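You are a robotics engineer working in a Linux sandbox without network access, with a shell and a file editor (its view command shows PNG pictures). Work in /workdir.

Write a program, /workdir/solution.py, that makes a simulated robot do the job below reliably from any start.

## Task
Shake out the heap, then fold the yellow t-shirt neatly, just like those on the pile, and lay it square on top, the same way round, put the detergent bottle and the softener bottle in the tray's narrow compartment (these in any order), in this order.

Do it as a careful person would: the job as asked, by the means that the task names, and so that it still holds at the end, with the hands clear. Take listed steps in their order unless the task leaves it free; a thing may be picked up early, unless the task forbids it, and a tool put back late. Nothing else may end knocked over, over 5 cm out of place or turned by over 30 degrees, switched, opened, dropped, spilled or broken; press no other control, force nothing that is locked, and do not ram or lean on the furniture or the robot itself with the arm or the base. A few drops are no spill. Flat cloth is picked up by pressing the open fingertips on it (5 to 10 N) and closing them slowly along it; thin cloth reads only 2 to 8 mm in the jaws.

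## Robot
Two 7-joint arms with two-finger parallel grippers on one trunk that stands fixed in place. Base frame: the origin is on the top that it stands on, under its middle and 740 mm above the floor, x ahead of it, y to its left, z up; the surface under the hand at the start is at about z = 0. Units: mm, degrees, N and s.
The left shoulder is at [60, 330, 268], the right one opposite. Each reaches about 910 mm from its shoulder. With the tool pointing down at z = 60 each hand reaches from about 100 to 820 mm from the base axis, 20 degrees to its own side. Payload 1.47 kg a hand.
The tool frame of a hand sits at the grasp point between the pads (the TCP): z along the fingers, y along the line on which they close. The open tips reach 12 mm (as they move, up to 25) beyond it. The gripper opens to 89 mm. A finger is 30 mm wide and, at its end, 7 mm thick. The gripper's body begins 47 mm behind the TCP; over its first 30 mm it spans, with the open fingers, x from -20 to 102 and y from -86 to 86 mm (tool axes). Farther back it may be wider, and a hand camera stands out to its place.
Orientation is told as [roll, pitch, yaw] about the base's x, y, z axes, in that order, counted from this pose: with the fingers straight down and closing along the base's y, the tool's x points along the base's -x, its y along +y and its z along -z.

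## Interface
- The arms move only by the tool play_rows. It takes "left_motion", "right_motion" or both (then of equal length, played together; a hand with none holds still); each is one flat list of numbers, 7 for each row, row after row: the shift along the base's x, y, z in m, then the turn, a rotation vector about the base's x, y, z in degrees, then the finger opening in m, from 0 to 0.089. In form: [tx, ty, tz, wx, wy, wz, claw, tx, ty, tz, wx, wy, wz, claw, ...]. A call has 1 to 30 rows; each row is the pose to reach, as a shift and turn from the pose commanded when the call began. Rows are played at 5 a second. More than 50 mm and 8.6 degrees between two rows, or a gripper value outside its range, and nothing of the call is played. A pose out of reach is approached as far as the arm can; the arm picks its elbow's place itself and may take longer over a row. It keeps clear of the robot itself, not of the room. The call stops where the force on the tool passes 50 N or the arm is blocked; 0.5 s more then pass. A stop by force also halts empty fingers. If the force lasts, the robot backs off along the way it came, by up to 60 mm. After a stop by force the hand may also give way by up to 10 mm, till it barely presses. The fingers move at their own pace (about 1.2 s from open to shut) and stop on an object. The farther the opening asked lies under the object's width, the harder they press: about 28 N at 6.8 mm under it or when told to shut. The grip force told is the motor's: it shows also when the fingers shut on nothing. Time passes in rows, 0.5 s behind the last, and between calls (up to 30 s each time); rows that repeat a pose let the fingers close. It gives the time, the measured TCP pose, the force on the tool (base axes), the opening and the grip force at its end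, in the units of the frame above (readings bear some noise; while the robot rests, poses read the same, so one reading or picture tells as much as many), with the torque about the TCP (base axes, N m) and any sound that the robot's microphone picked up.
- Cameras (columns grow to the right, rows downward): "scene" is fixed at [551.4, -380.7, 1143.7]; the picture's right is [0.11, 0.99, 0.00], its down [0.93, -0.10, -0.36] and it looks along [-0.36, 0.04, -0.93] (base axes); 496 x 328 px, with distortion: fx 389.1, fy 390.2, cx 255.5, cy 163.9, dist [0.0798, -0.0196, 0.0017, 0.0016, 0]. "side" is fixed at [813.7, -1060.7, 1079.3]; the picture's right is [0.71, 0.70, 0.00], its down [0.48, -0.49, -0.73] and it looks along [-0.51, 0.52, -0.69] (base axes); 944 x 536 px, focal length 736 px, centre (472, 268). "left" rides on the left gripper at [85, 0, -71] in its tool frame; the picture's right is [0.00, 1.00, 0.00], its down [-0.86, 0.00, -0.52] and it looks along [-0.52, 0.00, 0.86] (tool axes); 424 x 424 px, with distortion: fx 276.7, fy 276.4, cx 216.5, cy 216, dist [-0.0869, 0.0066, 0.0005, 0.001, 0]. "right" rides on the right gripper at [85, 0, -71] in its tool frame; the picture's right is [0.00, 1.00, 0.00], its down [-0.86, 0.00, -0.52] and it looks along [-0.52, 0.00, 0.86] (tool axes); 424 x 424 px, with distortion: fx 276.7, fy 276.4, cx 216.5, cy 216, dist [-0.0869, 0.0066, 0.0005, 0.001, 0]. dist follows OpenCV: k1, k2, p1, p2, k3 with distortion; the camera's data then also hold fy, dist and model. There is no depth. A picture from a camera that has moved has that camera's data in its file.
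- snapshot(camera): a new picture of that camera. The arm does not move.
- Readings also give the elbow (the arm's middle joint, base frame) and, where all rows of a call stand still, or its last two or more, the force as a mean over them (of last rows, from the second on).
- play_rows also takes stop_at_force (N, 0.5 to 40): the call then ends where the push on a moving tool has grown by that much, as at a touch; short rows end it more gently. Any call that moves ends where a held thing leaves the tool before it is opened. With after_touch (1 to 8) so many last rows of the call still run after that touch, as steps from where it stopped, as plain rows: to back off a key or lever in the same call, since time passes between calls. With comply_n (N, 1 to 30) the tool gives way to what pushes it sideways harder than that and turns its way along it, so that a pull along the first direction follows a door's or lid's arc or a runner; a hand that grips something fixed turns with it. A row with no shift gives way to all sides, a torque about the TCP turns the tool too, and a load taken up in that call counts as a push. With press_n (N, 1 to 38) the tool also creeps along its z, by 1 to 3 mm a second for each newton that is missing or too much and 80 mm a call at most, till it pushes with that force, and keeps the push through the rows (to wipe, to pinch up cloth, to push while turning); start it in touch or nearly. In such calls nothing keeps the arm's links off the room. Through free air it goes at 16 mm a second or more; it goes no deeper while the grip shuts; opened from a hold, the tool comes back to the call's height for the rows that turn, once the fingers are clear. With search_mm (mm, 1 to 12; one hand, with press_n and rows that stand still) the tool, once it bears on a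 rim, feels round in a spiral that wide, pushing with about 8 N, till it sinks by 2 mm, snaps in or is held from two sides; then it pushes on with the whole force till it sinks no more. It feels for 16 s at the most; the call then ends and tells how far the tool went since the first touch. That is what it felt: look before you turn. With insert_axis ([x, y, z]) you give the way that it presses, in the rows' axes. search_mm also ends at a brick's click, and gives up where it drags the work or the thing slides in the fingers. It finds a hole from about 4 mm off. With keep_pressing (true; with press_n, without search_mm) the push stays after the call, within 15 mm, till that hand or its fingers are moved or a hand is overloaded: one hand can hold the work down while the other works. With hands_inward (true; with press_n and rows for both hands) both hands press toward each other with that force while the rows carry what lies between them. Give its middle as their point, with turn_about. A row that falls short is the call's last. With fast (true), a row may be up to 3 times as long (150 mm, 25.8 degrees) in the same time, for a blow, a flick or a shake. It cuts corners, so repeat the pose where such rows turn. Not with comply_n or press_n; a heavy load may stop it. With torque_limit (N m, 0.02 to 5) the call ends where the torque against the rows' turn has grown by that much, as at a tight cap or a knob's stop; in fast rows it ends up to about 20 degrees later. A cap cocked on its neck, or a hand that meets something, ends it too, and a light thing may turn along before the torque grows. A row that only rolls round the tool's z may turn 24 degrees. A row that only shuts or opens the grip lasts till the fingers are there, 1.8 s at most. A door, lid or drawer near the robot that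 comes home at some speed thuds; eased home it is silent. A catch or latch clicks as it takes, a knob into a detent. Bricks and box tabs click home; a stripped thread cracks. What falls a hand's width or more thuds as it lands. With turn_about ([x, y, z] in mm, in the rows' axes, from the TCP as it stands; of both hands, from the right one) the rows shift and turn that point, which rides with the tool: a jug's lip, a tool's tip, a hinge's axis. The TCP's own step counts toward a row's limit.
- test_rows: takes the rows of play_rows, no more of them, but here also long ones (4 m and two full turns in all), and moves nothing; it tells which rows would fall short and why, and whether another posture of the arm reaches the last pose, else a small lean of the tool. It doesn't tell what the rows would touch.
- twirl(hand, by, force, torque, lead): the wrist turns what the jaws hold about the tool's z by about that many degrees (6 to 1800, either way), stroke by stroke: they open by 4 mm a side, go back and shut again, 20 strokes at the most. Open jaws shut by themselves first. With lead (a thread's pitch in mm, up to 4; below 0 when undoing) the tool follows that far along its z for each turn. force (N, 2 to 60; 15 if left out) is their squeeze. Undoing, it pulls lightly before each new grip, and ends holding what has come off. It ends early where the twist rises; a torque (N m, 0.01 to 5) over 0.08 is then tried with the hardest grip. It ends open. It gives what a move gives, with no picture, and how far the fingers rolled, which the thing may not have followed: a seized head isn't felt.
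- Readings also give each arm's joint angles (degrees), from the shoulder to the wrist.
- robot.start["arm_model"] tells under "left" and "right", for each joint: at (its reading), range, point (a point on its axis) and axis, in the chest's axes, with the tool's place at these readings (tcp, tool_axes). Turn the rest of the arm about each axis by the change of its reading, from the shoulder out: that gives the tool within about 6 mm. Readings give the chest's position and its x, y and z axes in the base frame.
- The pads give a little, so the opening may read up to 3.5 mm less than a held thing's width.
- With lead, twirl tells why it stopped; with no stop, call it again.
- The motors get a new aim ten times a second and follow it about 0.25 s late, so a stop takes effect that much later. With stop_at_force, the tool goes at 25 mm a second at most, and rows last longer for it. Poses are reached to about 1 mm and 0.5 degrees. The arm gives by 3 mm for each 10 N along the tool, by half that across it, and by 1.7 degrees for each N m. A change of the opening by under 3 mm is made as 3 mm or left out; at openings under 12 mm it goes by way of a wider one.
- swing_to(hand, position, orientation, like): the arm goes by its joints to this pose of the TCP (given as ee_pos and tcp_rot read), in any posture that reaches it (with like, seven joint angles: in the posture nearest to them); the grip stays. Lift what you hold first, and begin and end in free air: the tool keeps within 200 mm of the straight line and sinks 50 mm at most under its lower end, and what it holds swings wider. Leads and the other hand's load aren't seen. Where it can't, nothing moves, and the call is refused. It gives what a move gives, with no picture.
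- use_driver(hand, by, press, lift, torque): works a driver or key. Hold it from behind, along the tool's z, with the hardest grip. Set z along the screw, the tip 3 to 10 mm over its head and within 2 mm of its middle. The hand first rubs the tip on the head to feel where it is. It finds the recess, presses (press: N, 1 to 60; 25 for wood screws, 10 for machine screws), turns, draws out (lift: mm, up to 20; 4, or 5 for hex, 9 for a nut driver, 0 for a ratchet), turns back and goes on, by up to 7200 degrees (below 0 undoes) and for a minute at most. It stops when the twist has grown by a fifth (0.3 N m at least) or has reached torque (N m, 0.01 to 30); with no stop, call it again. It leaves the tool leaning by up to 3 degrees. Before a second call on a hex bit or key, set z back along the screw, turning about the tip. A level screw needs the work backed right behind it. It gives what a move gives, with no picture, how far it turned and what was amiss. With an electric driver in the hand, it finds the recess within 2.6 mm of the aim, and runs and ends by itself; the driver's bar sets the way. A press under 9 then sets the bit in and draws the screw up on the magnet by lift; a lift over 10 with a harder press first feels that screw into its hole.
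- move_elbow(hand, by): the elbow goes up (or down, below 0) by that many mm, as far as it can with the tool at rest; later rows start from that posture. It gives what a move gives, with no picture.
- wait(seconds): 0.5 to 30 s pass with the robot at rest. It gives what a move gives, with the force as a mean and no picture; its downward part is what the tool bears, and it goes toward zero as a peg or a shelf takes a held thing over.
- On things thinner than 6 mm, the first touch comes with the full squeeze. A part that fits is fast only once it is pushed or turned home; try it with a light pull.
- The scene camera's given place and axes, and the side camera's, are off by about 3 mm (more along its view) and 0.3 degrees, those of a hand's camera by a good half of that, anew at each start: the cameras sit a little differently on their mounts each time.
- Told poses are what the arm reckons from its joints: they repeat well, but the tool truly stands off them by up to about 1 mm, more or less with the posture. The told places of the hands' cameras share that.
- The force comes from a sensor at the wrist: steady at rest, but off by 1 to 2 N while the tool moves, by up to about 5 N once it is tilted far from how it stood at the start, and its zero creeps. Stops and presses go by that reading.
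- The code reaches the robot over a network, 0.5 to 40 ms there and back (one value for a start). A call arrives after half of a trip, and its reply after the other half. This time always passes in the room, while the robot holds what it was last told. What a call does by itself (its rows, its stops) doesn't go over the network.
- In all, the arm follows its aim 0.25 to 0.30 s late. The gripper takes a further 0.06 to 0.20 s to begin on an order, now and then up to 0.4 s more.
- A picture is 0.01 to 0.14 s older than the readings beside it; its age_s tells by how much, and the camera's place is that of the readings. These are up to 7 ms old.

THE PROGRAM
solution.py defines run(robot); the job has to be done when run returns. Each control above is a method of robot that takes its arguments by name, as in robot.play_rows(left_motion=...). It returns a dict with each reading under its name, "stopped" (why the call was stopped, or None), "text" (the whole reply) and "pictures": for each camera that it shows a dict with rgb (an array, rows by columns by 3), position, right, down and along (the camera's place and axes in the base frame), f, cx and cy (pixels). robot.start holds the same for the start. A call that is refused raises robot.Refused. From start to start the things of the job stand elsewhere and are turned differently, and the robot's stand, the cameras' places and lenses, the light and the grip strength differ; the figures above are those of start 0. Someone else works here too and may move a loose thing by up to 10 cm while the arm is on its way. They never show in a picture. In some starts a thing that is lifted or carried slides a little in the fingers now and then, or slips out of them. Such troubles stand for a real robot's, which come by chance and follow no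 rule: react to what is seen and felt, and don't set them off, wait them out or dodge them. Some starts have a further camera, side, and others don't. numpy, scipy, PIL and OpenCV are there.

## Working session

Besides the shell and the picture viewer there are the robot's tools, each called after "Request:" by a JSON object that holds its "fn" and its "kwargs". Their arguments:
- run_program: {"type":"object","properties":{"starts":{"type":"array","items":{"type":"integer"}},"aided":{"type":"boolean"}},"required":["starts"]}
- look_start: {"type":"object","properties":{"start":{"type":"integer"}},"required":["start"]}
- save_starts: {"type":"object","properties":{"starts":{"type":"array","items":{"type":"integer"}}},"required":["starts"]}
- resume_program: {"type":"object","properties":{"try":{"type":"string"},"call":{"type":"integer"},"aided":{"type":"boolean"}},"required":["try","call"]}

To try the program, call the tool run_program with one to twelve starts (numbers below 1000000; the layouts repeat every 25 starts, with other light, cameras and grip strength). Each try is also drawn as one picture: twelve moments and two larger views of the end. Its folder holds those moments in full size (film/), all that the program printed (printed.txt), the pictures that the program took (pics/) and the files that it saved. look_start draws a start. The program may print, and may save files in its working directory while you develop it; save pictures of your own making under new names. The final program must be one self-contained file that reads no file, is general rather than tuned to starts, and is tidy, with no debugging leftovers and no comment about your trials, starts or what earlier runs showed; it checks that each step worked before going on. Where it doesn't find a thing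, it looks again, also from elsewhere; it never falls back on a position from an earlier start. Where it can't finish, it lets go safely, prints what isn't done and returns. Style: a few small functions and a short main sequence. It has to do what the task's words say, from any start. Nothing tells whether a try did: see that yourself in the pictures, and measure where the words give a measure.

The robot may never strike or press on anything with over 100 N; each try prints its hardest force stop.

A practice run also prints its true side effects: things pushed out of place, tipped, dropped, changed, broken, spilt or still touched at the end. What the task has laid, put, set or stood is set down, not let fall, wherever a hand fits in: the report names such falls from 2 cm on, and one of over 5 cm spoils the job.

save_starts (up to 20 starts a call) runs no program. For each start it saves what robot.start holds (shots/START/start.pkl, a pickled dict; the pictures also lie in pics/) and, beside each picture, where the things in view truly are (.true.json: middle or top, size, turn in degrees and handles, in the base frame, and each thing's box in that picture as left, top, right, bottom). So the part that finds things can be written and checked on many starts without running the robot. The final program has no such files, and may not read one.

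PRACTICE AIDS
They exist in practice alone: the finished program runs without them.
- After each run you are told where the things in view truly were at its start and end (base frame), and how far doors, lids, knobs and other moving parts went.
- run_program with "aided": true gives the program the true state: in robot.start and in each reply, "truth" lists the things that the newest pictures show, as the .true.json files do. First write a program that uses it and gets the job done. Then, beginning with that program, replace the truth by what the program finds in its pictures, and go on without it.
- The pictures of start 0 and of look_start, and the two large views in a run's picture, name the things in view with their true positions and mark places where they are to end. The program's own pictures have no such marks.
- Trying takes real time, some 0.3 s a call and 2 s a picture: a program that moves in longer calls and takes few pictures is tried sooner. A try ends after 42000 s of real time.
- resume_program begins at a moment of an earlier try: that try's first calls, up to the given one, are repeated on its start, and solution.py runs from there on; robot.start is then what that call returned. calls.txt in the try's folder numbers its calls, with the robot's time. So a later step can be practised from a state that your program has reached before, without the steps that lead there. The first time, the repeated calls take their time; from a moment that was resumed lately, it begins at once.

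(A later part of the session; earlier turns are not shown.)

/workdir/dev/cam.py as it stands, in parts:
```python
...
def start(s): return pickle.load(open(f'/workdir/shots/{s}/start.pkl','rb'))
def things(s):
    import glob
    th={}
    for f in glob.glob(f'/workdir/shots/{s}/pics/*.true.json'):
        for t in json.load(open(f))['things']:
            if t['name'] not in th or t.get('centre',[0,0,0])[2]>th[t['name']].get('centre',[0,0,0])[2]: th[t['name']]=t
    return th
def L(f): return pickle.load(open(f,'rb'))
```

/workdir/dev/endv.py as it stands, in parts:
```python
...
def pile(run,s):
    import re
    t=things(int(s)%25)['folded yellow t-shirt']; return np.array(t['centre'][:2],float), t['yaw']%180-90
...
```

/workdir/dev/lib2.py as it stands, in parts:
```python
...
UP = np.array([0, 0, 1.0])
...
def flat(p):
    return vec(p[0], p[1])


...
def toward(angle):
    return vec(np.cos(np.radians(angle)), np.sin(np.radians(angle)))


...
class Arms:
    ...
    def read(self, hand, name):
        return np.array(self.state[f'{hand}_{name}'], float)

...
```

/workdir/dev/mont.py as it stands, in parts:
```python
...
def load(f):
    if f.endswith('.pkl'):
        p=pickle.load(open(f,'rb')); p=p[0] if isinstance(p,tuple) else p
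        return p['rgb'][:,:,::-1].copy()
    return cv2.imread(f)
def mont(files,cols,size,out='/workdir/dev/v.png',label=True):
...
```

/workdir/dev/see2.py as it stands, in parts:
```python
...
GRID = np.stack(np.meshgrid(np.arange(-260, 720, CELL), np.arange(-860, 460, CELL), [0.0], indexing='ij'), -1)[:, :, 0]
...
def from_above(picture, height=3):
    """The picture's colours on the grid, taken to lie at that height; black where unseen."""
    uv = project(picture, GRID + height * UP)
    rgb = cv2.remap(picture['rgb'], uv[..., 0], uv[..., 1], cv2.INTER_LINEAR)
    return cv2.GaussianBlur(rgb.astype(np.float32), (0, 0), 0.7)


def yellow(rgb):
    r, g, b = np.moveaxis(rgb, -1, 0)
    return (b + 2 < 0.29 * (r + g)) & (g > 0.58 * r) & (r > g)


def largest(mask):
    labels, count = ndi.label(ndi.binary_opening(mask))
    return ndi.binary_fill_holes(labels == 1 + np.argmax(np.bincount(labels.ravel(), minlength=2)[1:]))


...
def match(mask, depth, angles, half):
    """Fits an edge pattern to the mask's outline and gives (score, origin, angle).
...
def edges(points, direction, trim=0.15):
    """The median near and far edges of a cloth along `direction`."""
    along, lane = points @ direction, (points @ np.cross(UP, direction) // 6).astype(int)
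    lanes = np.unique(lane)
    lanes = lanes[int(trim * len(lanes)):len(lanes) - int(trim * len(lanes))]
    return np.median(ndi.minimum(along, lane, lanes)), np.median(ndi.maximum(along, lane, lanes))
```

Request:
{"fn": "run_program", "kwargs": {"starts": [25,26,27,28,29,30,31,32,33,34,35,36], "aided": true}}

```text
start 25: the program ran to its end; ended at 20 s after 18 calls; force stops 0; side effects: offer softener is still touched; picture: runs/010_start25/film.png
truly, at the start (base frame, mm): yellow t-shirt middle [-52.0, -624.0, 32.0], its own corners (two of the hem, then the upper outer ends) [[24.0, -647.0, 1.0], [-47.0, -629.0, 1.0], [-64.0, -514.0, 1.0], [-27.0, -715.0, 1.0]], the middle of its top edge [-123.0, -573.0, 5.0], 21% lying open; detergent bottle middle [376.0, -640.0, 64.0], turned 95.0 degrees; tray's narrow compartment top [198.0, 102.0, 4.0], turned 100.0 degrees; softener bottle middle [279.0, -656.0, 64.0], turned 106.0 degrees; folded yellow t-shirt middle [367.0, 134.0, 35.0], turned 101.0 degrees; folded yellow t-shirt middle [359.0, 127.0, 14.0], turned 100.0 degrees; brown offer tray middle [325.0, 125.0, 8.0], turned 100.0 degrees
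truly, at the end (base frame, mm): yellow t-shirt middle [-52.0, -624.0, 32.0], its own corners (two of the hem, then the upper outer ends) [[24.0, -647.0, 1.0], [-47.0, -629.0, 1.0], [-64.0, -514.0, 1.0], [-27.0, -715.0, 1.0]], the middle of its top edge [-123.0, -573.0, 5.0], 21% lying open; detergent bottle middle [376.0, -640.0, 64.0], turned 95.0 degrees; tray's narrow compartment top [198.0, 102.0, 4.0], turned 100.0 degrees; softener bottle middle [303.0, -459.0, 66.0], turned 177.0 degrees; folded yellow t-shirt middle [367.0, 134.0, 35.0], turned 101.0 degrees; folded yellow t-shirt middle [359.0, 127.0, 14.0], turned 100.0 degrees; brown offer tray middle [325.0, 125.0, 8.0], turned 100.0 degrees

start 26: the program ran to its end; ended at 50 s after 40 calls; force stops 0; side effects: none; picture: runs/010_start26/film.png
truly, at the start (base frame, mm): yellow t-shirt middle [-12.0, -678.0, 32.0], its own corners (two of the hem, then the upper outer ends) [[65.0, -661.0, 1.0], [-5.0, -680.0, 1.0], [-77.0, -588.0, 1.0], [54.0, -745.0, 1.0]], the middle of its top edge [-99.0, -668.0, 5.0], 20% lying open; detergent bottle middle [380.0, -658.0, 64.0], turned 109.0 degrees; tray's narrow compartment top [204.0, 181.0, 4.0], turned 84.0 degrees; softener bottle middle [265.0, -627.0, 64.0], turned 61.0 degrees; folded yellow t-shirt middle [375.0, 166.0, 35.0], turned 85.0 degrees; folded yellow t-shirt middle [369.0, 170.0, 14.0], turned 84.0 degrees; brown offer tray middle [332.0, 169.0, 8.0], turned 84.0 degrees
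truly, at the end (base frame, mm): yellow t-shirt middle [-12.0, -678.0, 32.0], its own corners (two of the hem, then the upper outer ends) [[65.0, -661.0, 1.0], [-5.0, -680.0, 1.0], [-77.0, -588.0, 1.0], [54.0, -745.0, 1.0]], the middle of its top edge [-99.0, -668.0, 5.0], 20% lying open; detergent bottle middle [197.0, 124.0, 68.0], turned 103.0 degrees; tray's narrow compartment top [204.0, 181.0, 4.0], turned 84.0 degrees; softener bottle middle [207.0, 224.0, 68.0], turned -124.0 degrees; folded yellow t-shirt middle [375.0, 166.0, 35.0], turned 85.0 degrees; folded yellow t-shirt middle [369.0, 170.0, 14.0], turned 84.0 degrees; brown offer tray middle [332.0, 169.0, 8.0], turned 84.0 degrees

start 27: the program ran to its end; ended at 55 s after 40 calls; force stops 0; side effects: none; picture: runs/010_start27/film.png
truly, at the start (base frame, mm): yellow t-shirt middle [-25.0, -558.0, 32.0], its own corners (two of the hem, then the upper outer ends) [[54.0, -569.0, 1.0], [-19.0, -562.0, 1.0], [-54.0, -451.0, 1.0], [14.0, -644.0, 1.0]], the middle of its top edge [-103.0, -518.0, 5.0], 21% lying open; detergent bottle middle [439.0, -654.0, 64.0], turned 101.0 degrees; tray's narrow compartment top [215.0, 173.0, 4.0], turned 90.0 degrees; softener bottle middle [309.0, -655.0, 64.0], turned 109.0 degrees; folded yellow t-shirt middle [387.0, 174.0, 35.0], turned 90.0 degrees; folded yellow t-shirt middle [380.0, 173.0, 14.0], turned 89.0 degrees; brown offer tray middle [344.0, 173.0, 8.0], turned 90.0 degrees
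truly, at the end (base frame, mm): yellow t-shirt middle [-25.0, -558.0, 32.0], its own corners (two of the hem, then the upper outer ends) [[54.0, -569.0, 1.0], [-19.0, -562.0, 1.0], [-54.0, -451.0, 1.0], [14.0, -644.0, 1.0]], the middle of its top edge [-103.0, -518.0, 5.0], 21% lying open; detergent bottle middle [211.0, 115.0, 68.0], turned 101.0 degrees; tray's narrow compartment top [215.0, 173.0, 4.0], turned 90.0 degrees; softener bottle middle [213.0, 215.0, 68.0], turned -71.0 degrees; folded yellow t-shirt middle [387.0, 174.0, 35.0], turned 90.0 degrees; folded yellow t-shirt middle [380.0, 173.0, 14.0], turned 89.0 degrees; brown offer tray middle [344.0, 173.0, 8.0], turned 90.0 degrees

start 28: the program ran to its end; ended at 53 s after 40 calls; force stops 0; side effects: none; picture: runs/010_start28/film.png
truly, at the start (base frame, mm): yellow t-shirt middle [37.0, -564.0, 32.0], its own corners (two of the hem, then the upper outer ends) [[116.0, -567.0, 1.0], [43.0, -568.0, 1.0], [-2.0, -461.0, 1.0], [84.0, -646.0, 1.0]], the middle of its top edge [-44.0, -533.0, 5.0], 21% lying open; detergent bottle middle [531.0, -630.0, 64.0], turned 75.0 degrees; tray's narrow compartment top [300.0, 149.0, 4.0], turned 95.0 degrees; softener bottle middle [439.0, -651.0, 64.0], turned 98.0 degrees; folded yellow t-shirt middle [471.0, 166.0, 35.0], turned 96.0 degrees; folded yellow t-shirt middle [463.0, 161.0, 14.0], turned 95.0 degrees; brown offer tray middle [428.0, 161.0, 8.0], turned 95.0 degrees
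truly, at the end (base frame, mm): yellow t-shirt middle [37.0, -564.0, 32.0], its own corners (two of the hem, then the upper outer ends) [[116.0, -567.0, 1.0], [43.0, -568.0, 1.0], [-2.0, -461.0, 1.0], [84.0, -646.0, 1.0]], the middle of its top edge [-44.0, -533.0, 5.0], 21% lying open; detergent bottle middle [300.0, 91.0, 68.0], turned 79.0 degrees; tray's narrow compartment top [300.0, 149.0, 4.0], turned 95.0 degrees; softener bottle middle [293.0, 192.0, 68.0], turned -77.0 degrees; folded yellow t-shirt middle [471.0, 166.0, 35.0], turned 96.0 degrees; folded yellow t-shirt middle [463.0, 161.0, 14.0], turned 95.0 degrees; brown offer tray middle [428.0, 161.0, 8.0], turned 95.0 degrees

start 29: the program ran to its end; ended at 53 s after 40 calls; force stops 0; side effects: none; picture: runs/010_start29/film.png
truly, at the start (base frame, mm): yellow t-shirt middle [72.0, -638.0, 32.0], its own corners (two of the hem, then the upper outer ends) [[151.0, -631.0, 1.0], [79.0, -642.0, 1.0], [19.0, -542.0, 1.0], [130.0, -713.0, 1.0]], the middle of its top edge [-12.0, -619.0, 5.0], 21% lying open; detergent bottle middle [539.0, -629.0, 64.0], turned 75.0 degrees; tray's narrow compartment top [296.0, 155.0, 4.0], turned 92.0 degrees; softener bottle middle [355.0, -641.0, 64.0], turned 111.0 degrees; folded yellow t-shirt middle [468.0, 162.0, 35.0], turned 92.0 degrees; folded yellow t-shirt middle [459.0, 159.0, 14.0], turned 91.0 degrees; brown offer tray middle [425.0, 159.0, 8.0], turned 92.0 degrees; door lever middle [-222.0, -1011.0, 281.0], turned to -0.0 degrees (shut 0.0, open 40.0)
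truly, at the end (base frame, mm): yellow t-shirt middle [72.0, -638.0, 32.0], its own corners (two of the hem, then the upper outer ends) [[151.0, -631.0, 1.0], [79.0, -642.0, 1.0], [19.0, -542.0, 1.0], [130.0, -713.0, 1.0]], the middle of its top edge [-12.0, -619.0, 5.0], 21% lying open; detergent bottle middle [297.0, 97.0, 68.0], turned 77.0 degrees; tray's narrow compartment top [296.0, 155.0, 4.0], turned 92.0 degrees; softener bottle middle [291.0, 197.0, 68.0], turned -67.0 degrees; folded yellow t-shirt middle [468.0, 162.0, 35.0], turned 92.0 degrees; folded yellow t-shirt middle [459.0, 159.0, 14.0], turned 91.0 degrees; brown offer tray middle [425.0, 159.0, 8.0], turned 92.0 degrees
truly, parts that move: door lever turns from 0 (shut) to 40 (open) degrees: -0 at the start, -0 to -0 on the way, -0 at the end

start 30: the program ran to its end; ended at 53 s after 40 calls; force stops 0; side effects: none; picture: runs/010_start30/film.png
truly, at the start (base frame, mm): yellow t-shirt middle [66.0, -649.0, 32.0], its own corners (two of the hem, then the upper outer ends) [[144.0, -635.0, 1.0], [73.0, -651.0, 1.0], [5.0, -557.0, 1.0], [130.0, -718.0, 1.0]], the middle of its top edge [-20.0, -636.0, 5.0], 20% lying open; detergent bottle middle [513.0, -639.0, 64.0], turned 114.0 degrees; tray's narrow compartment top [293.0, 143.0, 4.0], turned 90.0 degrees; softener bottle middle [374.0, -628.0, 64.0], turned 98.0 degrees; folded yellow t-shirt middle [465.0, 146.0, 35.0], turned 91.0 degrees; folded yellow t-shirt middle [458.0, 145.0, 14.0], turned 90.0 degrees; brown offer tray middle [422.0, 144.0, 8.0], turned 90.0 degrees
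truly, at the end (base frame, mm): yellow t-shirt middle [66.0, -649.0, 32.0], its own corners (two of the hem, then the upper outer ends) [[144.0, -635.0, 1.0], [73.0, -651.0, 1.0], [5.0, -557.0, 1.0], [130.0, -718.0, 1.0]], the middle of its top edge [-20.0, -636.0, 5.0], 20% lying open; detergent bottle middle [290.0, 85.0, 68.0], turned 115.0 degrees; tray's narrow compartment top [293.0, 143.0, 4.0], turned 90.0 degrees; softener bottle middle [291.0, 185.0, 68.0], turned -81.0 degrees; folded yellow t-shirt middle [465.0, 146.0, 35.0], turned 91.0 degrees; folded yellow t-shirt middle [458.0, 145.0, 14.0], turned 90.0 degrees; brown offer tray middle [422.0, 144.0, 8.0], turned 90.0 degrees

start 31: the program ran to its end; ended at 55 s after 40 calls; force stops 0; side effects: none; picture: runs/010_start31/film.png
truly, at the start (base frame, mm): yellow t-shirt middle [44.0, -648.0, 32.0], its own corners (two of the hem, then the upper outer ends) [[123.0, -647.0, 1.0], [50.0, -652.0, 1.0], [-2.0, -548.0, 1.0], [95.0, -727.0, 1.0]], the middle of its top edge [-39.0, -622.0, 5.0], 21% lying open; detergent bottle middle [423.0, -660.0, 64.0], turned 79.0 degrees; tray's narrow compartment top [198.0, 204.0, 4.0], turned 78.0 degrees; softener bottle middle [287.0, -651.0, 64.0], turned 97.0 degrees; folded yellow t-shirt middle [366.0, 168.0, 35.0], turned 78.0 degrees; folded yellow t-shirt middle [360.0, 174.0, 14.0], turned 77.0 degrees; brown offer tray middle [324.0, 176.0, 8.0], turned 78.0 degrees
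truly, at the end (base frame, mm): yellow t-shirt middle [44.0, -648.0, 32.0], its own corners (two of the hem, then the upper outer ends) [[123.0, -647.0, 1.0], [50.0, -652.0, 1.0], [-2.0, -548.0, 1.0], [95.0, -727.0, 1.0]], the middle of its top edge [-39.0, -622.0, 5.0], 21% lying open; detergent bottle middle [184.0, 148.0, 68.0], turned 68.0 degrees; tray's narrow compartment top [198.0, 204.0, 4.0], turned 78.0 degrees; softener bottle middle [205.0, 246.0, 68.0], turned -95.0 degrees; folded yellow t-shirt middle [366.0, 168.0, 35.0], turned 78.0 degrees; folded yellow t-shirt middle [360.0, 174.0, 14.0], turned 77.0 degrees; brown offer tray middle [324.0, 176.0, 8.0], turned 78.0 degrees

start 32: the program ran to its end; ended at 56 s after 40 calls; force stops 0; side effects: none; picture: runs/010_start32/film.png
truly, at the start (base frame, mm): yellow t-shirt middle [91.0, -563.0, 32.0], its own corners (two of the hem, then the upper outer ends) [[165.0, -591.0, 1.0], [95.0, -569.0, 1.0], [85.0, -453.0, 1.0], [110.0, -656.0, 1.0]], the middle of its top edge [23.0, -509.0, 5.0], 21% lying open; detergent bottle middle [557.0, -633.0, 64.0], turned 75.0 degrees; tray's narrow compartment top [303.0, 153.0, 4.0], turned 84.0 degrees; softener bottle middle [368.0, -634.0, 64.0], turned 87.0 degrees; folded yellow t-shirt middle [474.0, 137.0, 35.0], turned 84.0 degrees; folded yellow t-shirt middle [468.0, 141.0, 14.0], turned 83.0 degrees; brown offer tray middle [431.0, 140.0, 8.0], turned 84.0 degrees
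truly, at the end (base frame, mm): yellow t-shirt middle [91.0, -563.0, 32.0], its own corners (two of the hem, then the upper outer ends) [[165.0, -591.0, 1.0], [95.0, -569.0, 1.0], [85.0, -453.0, 1.0], [110.0, -656.0, 1.0]], the middle of its top edge [23.0, -509.0, 5.0], 21% lying open; detergent bottle middle [295.0, 96.0, 68.0], turned 70.0 degrees; tray's narrow compartment top [303.0, 153.0, 4.0], turned 84.0 degrees; softener bottle middle [305.0, 195.0, 68.0], turned -100.0 degrees; folded yellow t-shirt middle [474.0, 137.0, 35.0], turned 84.0 degrees; folded yellow t-shirt middle [468.0, 142.0, 14.0], turned 83.0 degrees; brown offer tray middle [431.0, 140.0, 8.0], turned 84.0 degrees

start 33: the program ran to its end; ended at 51 s after 40 calls; force stops 0; side effects: none; picture: runs/010_start33/film.png
truly, at the start (base frame, mm): yellow t-shirt middle [52.0, -559.0, 32.0], its own corners (two of the hem, then the upper outer ends) [[130.0, -575.0, 1.0], [57.0, -564.0, 1.0], [29.0, -451.0, 1.0], [85.0, -648.0, 1.0]], the middle of its top edge [-24.0, -516.0, 5.0], 21% lying open; detergent bottle middle [506.0, -631.0, 64.0], turned 84.0 degrees; tray's narrow compartment top [310.0, 144.0, 4.0], turned 86.0 degrees; softener bottle middle [387.0, -647.0, 64.0], turned 79.0 degrees; folded yellow t-shirt middle [482.0, 133.0, 35.0], turned 86.0 degrees; folded yellow t-shirt middle [475.0, 136.0, 14.0], turned 85.0 degrees; brown offer tray middle [438.0, 135.0, 8.0], turned 86.0 degrees
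truly, at the end (base frame, mm): yellow t-shirt middle [52.0, -559.0, 32.0], its own corners (two of the hem, then the upper outer ends) [[130.0, -575.0, 1.0], [57.0, -564.0, 1.0], [29.0, -451.0, 1.0], [85.0, -648.0, 1.0]], the middle of its top edge [-24.0, -516.0, 5.0], 21% lying open; detergent bottle middle [302.0, 87.0, 68.0], turned 80.0 degrees; tray's narrow compartment top [310.0, 144.0, 4.0], turned 86.0 degrees; softener bottle middle [311.0, 187.0, 68.0], turned -105.0 degrees; folded yellow t-shirt middle [482.0, 133.0, 35.0], turned 86.0 degrees; folded yellow t-shirt middle [475.0, 136.0, 14.0], turned 85.0 degrees; brown offer tray middle [438.0, 135.0, 8.0], turned 86.0 degrees

start 34: the program ran to its end; ended at 54 s after 40 calls; force stops 0; side effects: none; picture: runs/010_start34/film.png
truly, at the start (base frame, mm): yellow t-shirt middle [-62.0, -656.0, 32.0], its own corners (two of the hem, then the upper outer ends) [[16.0, -641.0, 1.0], [-55.0, -658.0, 1.0], [-123.0, -564.0, 1.0], [2.0, -725.0, 1.0]], the middle of its top edge [-148.0, -644.0, 5.0], 21% lying open; detergent bottle middle [394.0, -654.0, 64.0], turned 69.0 degrees; tray's narrow compartment top [211.0, 164.0, 4.0], turned 87.0 degrees; softener bottle middle [287.0, -659.0, 64.0], turned 89.0 degrees; folded yellow t-shirt middle [382.0, 155.0, 35.0], turned 87.0 degrees; folded yellow t-shirt middle [375.0, 157.0, 14.0], turned 86.0 degrees; brown offer tray middle [339.0, 156.0, 8.0], turned 87.0 degrees
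truly, at the end (base frame, mm): yellow t-shirt middle [-62.0, -656.0, 32.0], its own corners (two of the hem, then the upper outer ends) [[16.0, -641.0, 1.0], [-55.0, -658.0, 1.0], [-123.0, -564.0, 1.0], [2.0, -725.0, 1.0]], the middle of its top edge [-148.0, -644.0, 5.0], 21% lying open; detergent bottle middle [208.0, 105.0, 68.0], turned 66.0 degrees; tray's narrow compartment top [211.0, 164.0, 4.0], turned 87.0 degrees; softener bottle middle [211.0, 205.0, 68.0], turned -94.0 degrees; folded yellow t-shirt middle [382.0, 155.0, 35.0], turned 87.0 degrees; folded yellow t-shirt middle [375.0, 157.0, 14.0], turned 86.0 degrees; brown offer tray middle [339.0, 156.0, 8.0], turned 87.0 degrees

start 35: the program ran to its end; ended at 54 s after 40 calls; force stops 0; side effects: none; picture: runs/010_start35/film.png
truly, at the start (base frame, mm): yellow t-shirt middle [-60.0, -575.0, 32.0], its own corners (two of the hem, then the upper outer ends) [[18.0, -563.0, 1.0], [-53.0, -577.0, 1.0], [-119.0, -481.0, 1.0], [2.0, -646.0, 1.0]], the middle of its top edge [-146.0, -560.0, 5.0], 21% lying open; detergent bottle middle [412.0, -630.0, 64.0], turned 62.0 degrees; tray's narrow compartment top [196.0, 191.0, 4.0], turned 83.0 degrees; softener bottle middle [294.0, -642.0, 64.0], turned 102.0 degrees; folded yellow t-shirt middle [367.0, 171.0, 35.0], turned 83.0 degrees; folded yellow t-shirt middle [361.0, 176.0, 14.0], turned 82.0 degrees; brown offer tray middle [324.0, 174.0, 8.0], turned 83.0 degrees
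truly, at the end (base frame, mm): yellow t-shirt middle [-60.0, -575.0, 32.0], its own corners (two of the hem, then the upper outer ends) [[18.0, -563.0, 1.0], [-53.0, -577.0, 1.0], [-119.0, -481.0, 1.0], [2.0, -646.0, 1.0]], the middle of its top edge [-146.0, -560.0, 5.0], 21% lying open; detergent bottle middle [187.0, 134.0, 68.0], turned 56.0 degrees; tray's narrow compartment top [196.0, 191.0, 4.0], turned 83.0 degrees; softener bottle middle [198.0, 233.0, 68.0], turned -84.0 degrees; folded yellow t-shirt middle [367.0, 171.0, 35.0], turned 83.0 degrees; folded yellow t-shirt middle [361.0, 176.0, 14.0], turned 82.0 degrees; brown offer tray middle [324.0, 174.0, 8.0], turned 83.0 degrees

start 36: the program ran to its end; ended at 51 s after 40 calls; force stops 0; side effects: none; picture: runs/010_start36/film.png
truly, at the start (base frame, mm): yellow t-shirt middle [-34.0, -647.0, 32.0], its own corners (two of the hem, then the upper outer ends) [[43.0, -627.0, 1.0], [-27.0, -649.0, 1.0], [-102.0, -560.0, 1.0], [35.0, -711.0, 1.0]], the middle of its top edge [-121.0, -641.0, 5.0], 20% lying open; detergent bottle middle [431.0, -633.0, 64.0], turned 59.0 degrees; tray's narrow compartment top [197.0, 164.0, 4.0], turned 88.0 degrees; softener bottle middle [290.0, -635.0, 64.0], turned 60.0 degrees; folded yellow t-shirt middle [369.0, 160.0, 35.0], turned 89.0 degrees; folded yellow t-shirt middle [362.0, 161.0, 14.0], turned 88.0 degrees; brown offer tray middle [326.0, 160.0, 8.0], turned 88.0 degrees
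truly, at the end (base frame, mm): yellow t-shirt middle [-34.0, -647.0, 32.0], its own corners (two of the hem, then the upper outer ends) [[43.0, -627.0, 1.0], [-27.0, -649.0, 1.0], [-102.0, -560.0, 1.0], [35.0, -711.0, 1.0]], the middle of its top edge [-121.0, -641.0, 5.0], 20% lying open; detergent bottle middle [193.0, 105.0, 68.0], turned 58.0 degrees; tray's narrow compartment top [197.0, 164.0, 4.0], turned 88.0 degrees; softener bottle middle [198.0, 205.0, 68.0], turned -120.0 degrees; folded yellow t-shirt middle [369.0, 160.0, 35.0], turned 89.0 degrees; folded yellow t-shirt middle [362.0, 161.0, 14.0], turned 88.0 degrees; brown offer tray middle [326.0, 160.0, 8.0], turned 88.0 degrees
```

```bash
cd /workdir; cat runs/010_start25/log.txt | cut -c1-170; grep -h "STOP" runs/010_start*/log.txt | cut -c1-90 | sort | uniq -c | sort -rn | head -5; grep -A2 "TIME down\|TIME grip" runs/010_start27/log.txt | grep " r "| cut -c1-100; python3 dev/mont.py 4 400 $(for n in pile bottles near00 low0 grip0 carried0; do echo runs/010_start25/$n.pkl; done) $(for n in near10 grip1 carried1 put1 end bottles; do echo runs/010_start32/$n.pkl; done)
```

```text
TRUTH pile [[24, -647, 1], [-47, -629, 1], [-64, -514, 1], [-27, -715, 1], [-123, -573, 5]] {'top_z': 111.0, 'lies_open': 0.21}
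TRUTH bottles [[24, -647, 1], [-47, -629, 1], [-64, -514, 1], [-27, -715, 1], [-123, -573, 5]] {'top_z': 111.0, 'lies_open': 0.21}
TRUTH scene [[24, -647, 1], [-47, -629, 1], [-64, -514, 1], [-27, -715, 1], [-123, -573, 5]] {'top_z': 111.0, 'lies_open': 0.21}
TIME view 3.6 7 call 4
   l [415. 155. 364.] 0 [14.  1.] F [-0.1  0.1  0.5] w 88.8 q [ 14 -27  13 119  -1  75  27]
   r [ 418. -561.  368.] 0 [13.  0.] F [-0.6 -0.1 -0.1] w 88.8 q [-38 -19   0 112   8  76 -39]
seen far0 {'centre': [279.0, -656.0, 64.0], 'top': None, 'tilt': 0, 'yaw': 106.0}
seen near00 {'centre': [279.0, -656.0, 64.0], 'top': None, 'tilt': 0, 'yaw': 106.0}
seen low0 {'centre': [279.0, -656.0, 64.0], 'top': None, 'tilt': 0, 'yaw': 106.0}
TIME grip 13.8 29 call 8
   l [370. 480. 331.] 20 [0. 0.] F [-0.2 -0.1  0. ] w 88.8 q [ -2 -27 -18 121  -8  86   2]
   r [ 278. -656.   67.] 180 [-0.  0.] F [-0.7 -0.6  0.3] w 46.7 q [-68  -1  12 144   0  38 124]
seen grip0 {'centre': [279.0, -656.0, 64.0], 'top': None, 'tilt': 0, 'yaw': 106.0}
TIME lifted 14.7 32 call 9
   l [370. 480. 331.] 20 [0. 0.] F [0.1 0.  0.1] w 88.8 q [ -2 -27 -18 121  -8  86   2]
   r [ 280. -656.  103.] 180 [-0.  0.] F [-0.3  0.1 -2. ] w 46.7 q [-68  -6  12 141   2  45 123]
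seen lift0 {'centre': [280.0, -656.0, 100.0], 'top': None, 'tilt': 0, 'yaw': 106.0}
STOP 10 stopped in row 17 (right hand): the held thing left the tool; the commanded pose is now the measured one
TIME stop 18.9 44 call 10
   l [370. 480. 331.] 20 [0. 0.] F [-0.1  0.1  0. ] w 88.8 q [ -2 -27 -18 121  -8  86   2]
   r [ 313. -440.  107.] -78 [-5.  1.] F [-1.1 -0.6  2.8] w 40.0 q [-34 -28  12 158   5  53  51]
TIME carried 18.9 44 call 10
   l [370. 480. 331.] 20 [0. 0.] F [-0.1  0.1  0. ] w 88.8 q [ -2 -27 -18 121  -8  86   2]
   r [ 313. -440.  107.] -78 [-5.  1.] F [-1.1 -0.6  2.8] w 40.0 q [-34 -28  12 158   5  53  51]
seen carried0 {'centre': [304.0, -459.0, 67.0], 'top': None, 'tilt': 11, 'yaw': 177.0}
TRUTH end [[24, -647, 1], [-47, -629, 1], [-64, -514, 1], [-27, -715, 1], [-123, -573, 5]] {'top_z': 111.0, 'lies_open': 0.21}
TIME end 20.5 50 call 12
   l [414. 153. 364.] 0 [14.  1.] F [-0.1  0.1  0.3] w 88.8 q [ 13 -27  14 119  -1  75  26]
   r [ 313. -440.  107.] -78 [-5.  1.] F [-1.3 -0.4  2.6] w 40.0 q [-34 -28  12 158   5  53  51]
     11 STOP 21 stopped in row 5 (right hand): the force on the tool changed by as much as was ask
     10 STOP 12 stopped in row 5 (right hand): the force on the tool changed by as much as was ask
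      1 STOP 12 stopped in row 4 (right hand): the force on the tool changed by as much as was ask
      1 STOP 10 stopped in row 17 (right hand): the held thing left the tool; the commanded pose i
   r [ 310. -655.   69.] 180 [ 0. -0.] F [-0.5 -0.2  0.6] w 46.8 q [-74   1  21 140  -1  38 128]
   r [213. 214.  73.] 0 [ 0. -0.] F [-0.6  0.2 -1.9] w 46.8 q [-62 -39 128 102  36  58  51]
   r [ 440. -654.   68.] 0 [-0. -0.] F [-0.6  1.4  2.3] w 46.4 q [-107   91  101  114  -87  100    7
   r [213. 115.  72.] 0 [ 0. -0.] F [-0.4  0.2 -1.8] w 46.4 q [ -2  55  85 122 -61  69 112]
```

View /workdir/dev/v.png

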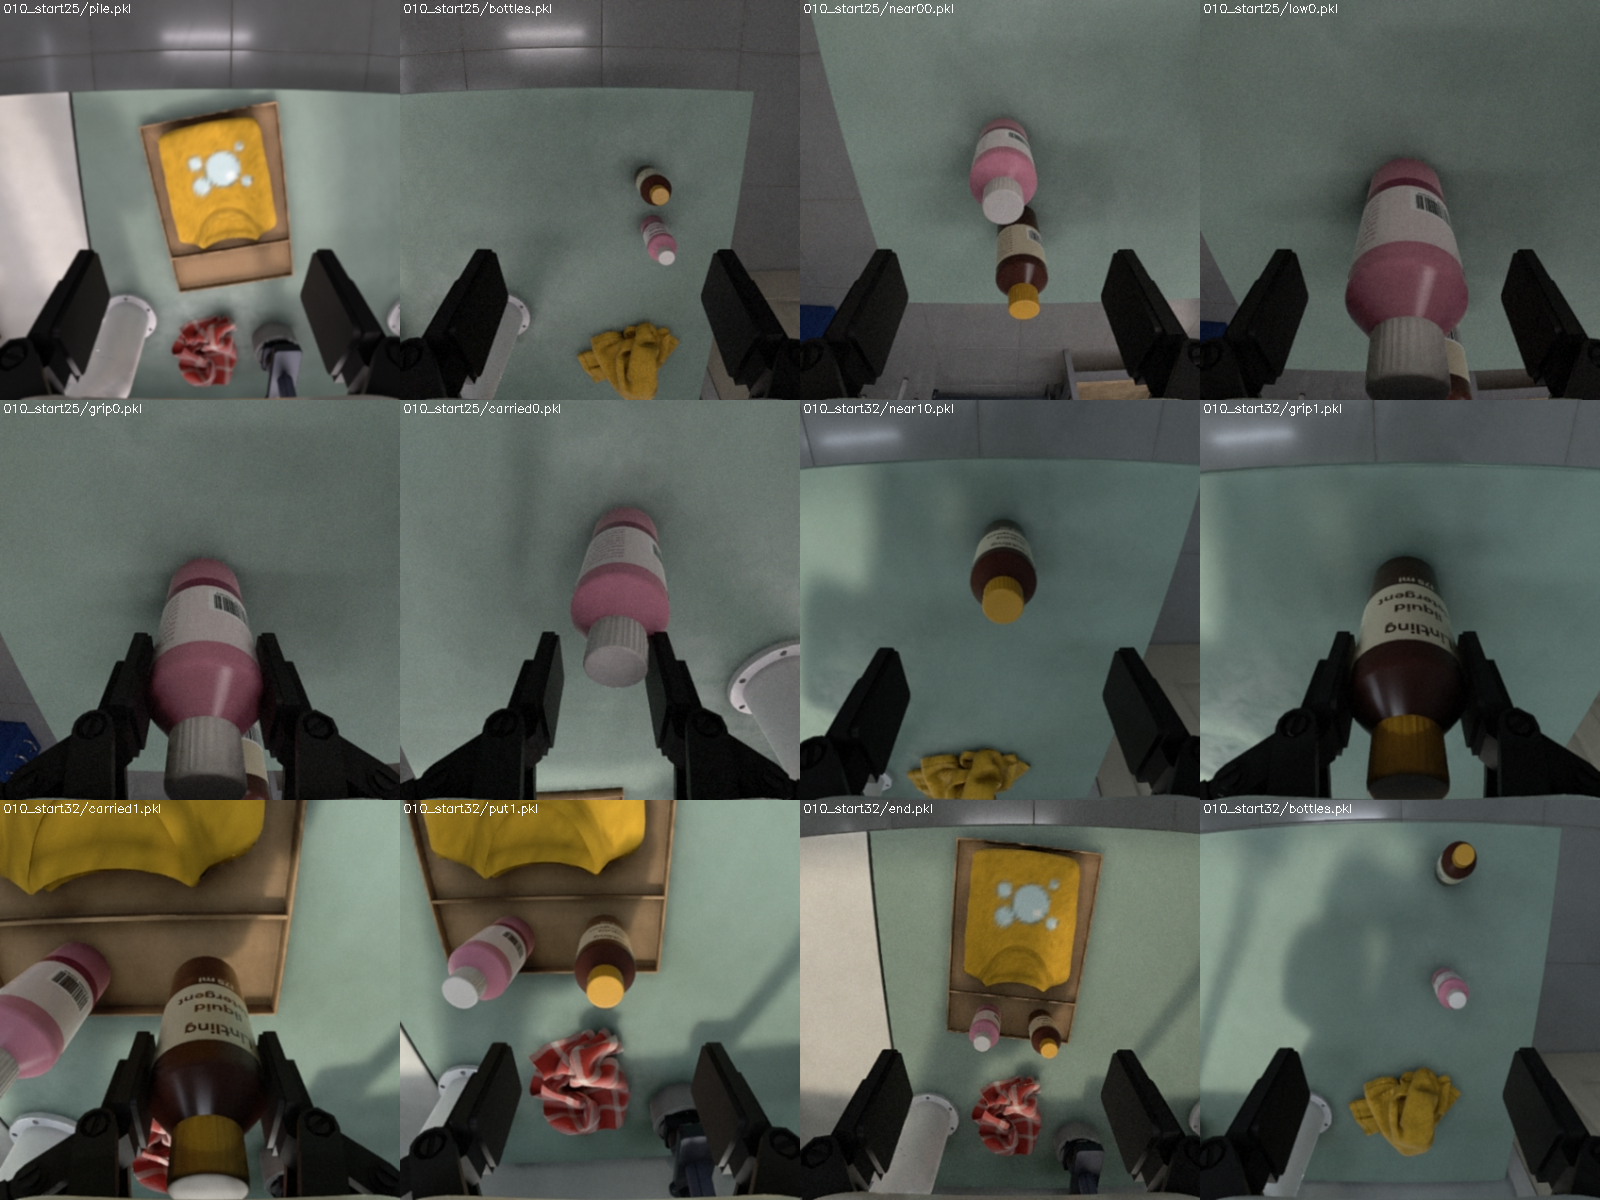

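```bash
cd /workdir; for s in 26 27 29 31 33; do echo == $s; grep -A2 "TIME view\|TIME grip\|TIME down\|TIME end" runs/010_start$s/log.txt | grep "^   r " | sed 's/F \[[^]]*\]//' | cut -c1-100; done; sed -n 1,60p dev/kin.py; python3 - <<'E'
import pickle
d=pickle.load(open('/workdir/shots/0/start.pkl','rb'))
print([j['range'] for j in d['arm_model']['right']['joints']] if 'joints' in d['arm_model']['right'] else d['arm_model']['right'].keys())
print(d.keys())
E
```

```text
== 26
   r [ 419. -559.  368.] 0 [13.  0.]  w 88.8 q [-47 -19   8 112  11  77 -41]
   r [ 266. -627.   69.] -180 [ 0. -0.]  w 46.4 q [-84  -8  29 150   6  38 120]
   r [206. 223.  73.] -6 [0. 0.]  w 46.4 q [-58 -45 121  99  43  62  54]
   r [ 380. -659.   67.] 0 [ 0. -0.]  w 46.7 q [-36  10 -10 130   2  40 -47]
   r [195. 123.  71.] -6 [-0.  0.]  w 46.7 q [-44 -26 114 125  33  48  56]
   r [ 420. -559.  367.] 0 [13. -0.]  w 88.8 q [-25 -19 -10 112   4  76 -35]
== 27
   r [ 418. -561.  368.] 0 [13. -0.]  w 88.8 q [-44 -19   5 112  10  76 -40]
   r [ 310. -655.   69.] 180 [ 0. -0.]  w 46.8 q [-74   1  21 140  -1  38 128]
   r [213. 214.  73.] 0 [ 0. -0.]  w 46.8 q [-62 -39 128 102  36  58  51]
   r [ 440. -654.   68.] 0 [-0. -0.]  w 46.4 q [-107   91  101  114  -87  100    7]
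   r [213. 115.  72.] 0 [ 0. -0.]  w 46.4 q [ -2  55  85 122 -61  69 112]
   r [ 418. -560.  367.] 0 [13. -0.]  w 88.8 q [-88  88 147 105 -75 132  24]
== 29
   r [ 419. -561.  367.] 0 [13. -0.]  w 88.9 q [-47 -19   8 112  11  77 -41]
   r [ 356. -640.   68.] -180 [-0. -0.]  w 46.4 q [-69   5  23 136  -4  40 136]
   r [291. 197.  73.] 2 [-0. -0.]  w 46.4 q [ 28  38  47  99 -33  57  85]
   r [ 538. -629.   67.] 0 [0. 0.]  w 46.4 q [-25  27  -8 104   5  49 -36]
   r [296.  97.  70.] 2 [0. 0.]  w 46.4 q [ 22  18  40 123 -17  44  71]
   r [ 419. -560.  368.] 0 [13. -0.]  w 88.5 q [-10 -21 -22 112  -1  76 -31]
== 31
   r [ 419. -559.  368.] 0 [13.  0.]  w 88.9 q [-47 -19   8 112  11  77 -41]
   r [ 287. -650.   69.] -180 [0. 0.]  w 46.4 q [-76  -2  22 144   1  38 124]
   r [205. 245.  73.] -12 [0. 0.]  w 46.4 q [-61 -47 124  94  43  63  63]
   r [ 423. -660.   67.] 0 [-0. -0.]  w 46.0 q [-36  15  -7 123   2  43 -43]
   r [184. 147.  71.] -12 [-0.  0.]  w 46.0 q [-47 -29 118 120  34  50  63]
   r [ 419. -558.  368.] 0 [13. -0.]  w 88.5 q [-24 -20 -10 112   4  76 -34]
== 33
   r [ 419. -559.  367.] 0 [13. -0.]  w 88.7 q [-34 -19  -2 112   7  76 -38]
   r [ 386. -647.   69.] 180 [ 0. -0.]  w 46.5 q [-50   9   6 131  -1  41 137]
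   r [310. 186.  73.] -4 [-0. -0.]  w 46.5 q [ 31  35  40 100 -26  55  85]
   r [ 507. -631.   67.] 0 [-0.  0.]  w 46.5 q [-16  24 -20 111  11  47 -41]
   r [303.  86.  71.] -4 [0. 0.]  w 46.5 q [ 28  15  32 124 -12  43  72]
   r [ 418. -560.  367.] 0 [13. -0.]  w 88.7 q [ -2 -22 -28 112  -4  76 -28]
import pickle, numpy as np
from scipy.spatial.transform import Rotation as Rot
_d=pickle.load(open('/workdir/shots/0/start.pkl','rb'))
M=_d['arm_model']; CH=np.array([0,0,268.])
R0=np.diag([-1.,1,-1])
def rpy(r=0,p=0,y=0): return Rot.from_euler('xyz',[r,p,y],degrees=True).as_matrix()@R0
def rod(a,t):
    K=np.array([[0,-a[2],a[1]],[a[2],0,-a[0]],[-a[1],a[0],0]]); return np.eye(3)+np.sin(t)*K+(1-np.cos(t))*K@K
def fk(h,q):
    m=M[h]; R=np.eye(3); t=np.zeros(3); P=[];A=[]
    for i in range(7):
        a=np.array(m['axis'][i]); a/=np.linalg.norm(a); p=np.array(m['point'][i])
        P.append(R@p+t+CH); A.append(R@a)
        Ri=rod(a,np.radians(q[i]-m['at'][i])); t=t+R@(p-Ri@p); R=R@Ri
    return R@np.array(m['tcp'])+t+CH, R@np.array(m['tool_axes']).T, np.array(P), np.array(A)
def ik(h,p,R,q0,it=60):
    q=np.array(q0,float); lo,hi=np.array(M[h]['range']).T
    for _ in range(it):
        pp,RR,P,A=fk(h,q)
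        e=np.r_[(p-pp)/300,Rot.from_matrix(R@RR.T).as_rotvec()]
        J=np.vstack([np.cross(A,pp-P).T/300,A.T])
        Ji=J.T@np.linalg.inv(J@J.T+1e-4*np.eye(6))
        n=np.zeros(7); n[2]=-0.05*np.radians(q[2])
        dq=Ji@e+(np.eye(7)-Ji@J)@n
        dq*=min(1,0.2/np.abs(dq).max())
        q=np.clip(q+np.degrees(dq),lo,hi)
    pp,RR,P,A=fk(h,q)
    return q,np.linalg.norm(pp-p),np.degrees(Rot.from_matrix(R@RR.T).magnitude()),P
BASE={'left':np.array([60,330.]),'right':np.array([60,-330.])}
def solve(h,p,R):
    p=np.array(p,float); w=p-247*R[:,2]; az=np.degrees(np.arctan2(*(w[:2]-BASE[h])[::-1]))
    best=None
    for q7 in (0,120,-120):
        r=ik(h,p,R,[az*(-1 if h=='left' else 1),0,0,90,0,60,q7])
        if best is None or r[1]+r[2]<best[1]+best[2]-0.5: best=r
    return best
def show(h,p,R):
    q,e,a,P=solve(h,p,R); print(h,np.round(p),'q',q.round(),'err',round(e),round(a),'elbow',P[3].round(),'wrist',P[5].round())
if __name__=='__main__':
    np.set_printoptions(suppress=True,linewidth=200)
    show('right',[350,-300,680],rpy(0,60,180))
    show('right',[380,-200,700],rpy(0,70,200))
    show('right',[380,-200,720],rpy(0,90,200))
    show('right',[350,-250,650],rpy(0,30,200))
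    show('right',[350,-250,620],rpy(0,0,200))
    show('left',[350,-100,100],rpy(0,90,120))
    show('left',[300,100,350],rpy(0,100,100))
    show('left',[300,-450,20],rpy(0,35,107))
    show('left',[500,-400,20],rpy(0,45,120))
    show('right',[170,-330,20],rpy(0,-35,180))
    show('right',[200,-200,20],rpy(0,-10,225))
dict_keys(['at', 'range', 'point', 'axis', 'slides', 'tcp', 'tool_axes'])
dict_keys(['stopped', 'text', 'time', 'left_ee_pos', 'left_tcp_rot', 'left_ft_force', 'left_moment', 'left_grip_width', 'left_finger_force', 'left_joint angles', 'left_elbow', 'right_ee_pos', 'right_tcp_rot', 'right_ft_force', 'right_moment', 'right_grip_width', 'right_finger_force', 'right_joint angles', 'right_elbow', 'chest position', 'chest axes', 'pictures', 'arm_model'])
```

```bash
cd /workdir/dev; ls ../runs/010_start*/near?1.pkl 2>/dev/null; cat > pv.py <<'E'
import sys
from cam import *
from mont import mont
g={}; exec(open('lib2.py').read()+open('see2.py').read(),g); globals().update({k:v for k,v in g.items() if k not in('project',)})
def end(width,depth): return lambda along,across: np.where(along<depth,np.minimum(along,width/2-abs(across)),np.nan)
ims=[]
for s in range(25,37):
    p,tr=L(f'/workdir/runs/010_start{s}/pile.pkl'); T=things(s%25); t=T['folded yellow t-shirt']; b=T["tray's narrow compartment"]
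    m=largest(yellow(from_above(p,38))&(GRID[...,1]>-60)); P=GRID[m]
    sc,o,a=match(m,end(189,170),np.arange(150,211,1),215); gg=-toward(a); n=np.cross(UP,gg)
    lo,hi=edges(P,n,0.25); far=edges(P,gg,0.25)[1]; near=np.percentile(P@gg,0.1)
    c=flat(t['centre']); 
    rgb=from_above(p,16); r,gr,bl=np.moveaxis(rgb+3,-1,0)
    tm=largest((r>1.25*bl)&(gr>0.55*r)&(r>1.05*gr)&(GRID[...,1]>-60)&(GRID[...,1]<380)); s2,o2,a2=match(tm,end(240,200),np.arange(-30,31,1),250)
    d=flat(b['top'])-o2
    print(s,'pile sc %.2f da %.0f w %.0f dn %.1f far %.1f near %.1f'%(sc,a-180-(t['yaw']-90),hi-lo+2,(lo+hi)/2-c@n,far+1-c@gg,near-1-c@gg),'| tray sc %.2f da %.0f along %.1f across %.1f'%(s2,a2-(b['yaw']-90),d@toward(a2),d@toward(a2+90)))
    im=from_above(p,16)[150:480,380:660].astype(np.uint8)[:,:,::-1].copy(); k=tm[150:480,380:660]; im[k^ndi.binary_erosion(k)]=(255,0,0); ims.append(im)
mont(ims,6,300)
E
python3 pv.py
```

```text
25 pile sc 0.83 da 1 w 183 dn 0.8 far 121.6 near -114.4 | tray sc 1.00 da 0 along 38.5 across -0.7
26 pile sc 0.83 da -1 w 181 dn -1.0 far 116.2 near -105.0 | tray sc 0.95 da 0 along 34.1 across 0.6
27 pile sc 0.81 da 0 w 180 dn 3.0 far 114.0 near -116.0 | tray sc 0.98 da 0 along 39.0 across -3.0
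28 pile sc 0.86 da 1 w 183 dn -0.6 far 118.3 near -106.9 | tray sc 0.99 da 0 along 38.3 across 1.7
29 pile sc 0.79 da 3 w 179 dn 1.8 far 113.2 near -109.1 | tray sc 0.96 da 0 along 38.0 across -0.3
30 pile sc 0.82 da 2 w 180 dn 0.8 far 117.3 near -109.5 | tray sc 0.98 da 0 along 37.0 across -1.0
31 pile sc 0.83 da -2 w 182 dn -0.5 far 114.5 near -107.2 | tray sc 0.95 da -1 along 36.9 across 0.3
32 pile sc 0.86 da 2 w 184 dn -1.2 far 118.5 near -110.3 | tray sc 1.00 da 0 along 39.1 across 1.1
33 pile sc 0.85 da 0 w 182 dn -0.5 far 117.7 near -108.4 | tray sc 0.99 da 0 along 38.0 across 0.7
34 pile sc 0.81 da 0 w 180 dn 1.0 far 113.8 near -106.4 | tray sc 0.95 da -1 along 37.2 across -1.4
35 pile sc 0.86 da -2 w 185 dn -2.3 far 115.2 near -110.6 | tray sc 0.99 da -1 along 42.3 across 0.9
36 pile sc 0.87 da -2 w 184 dn 0.9 far 116.0 near -112.8 | tray sc 0.99 da 0 along 41.1 across -2.6
```

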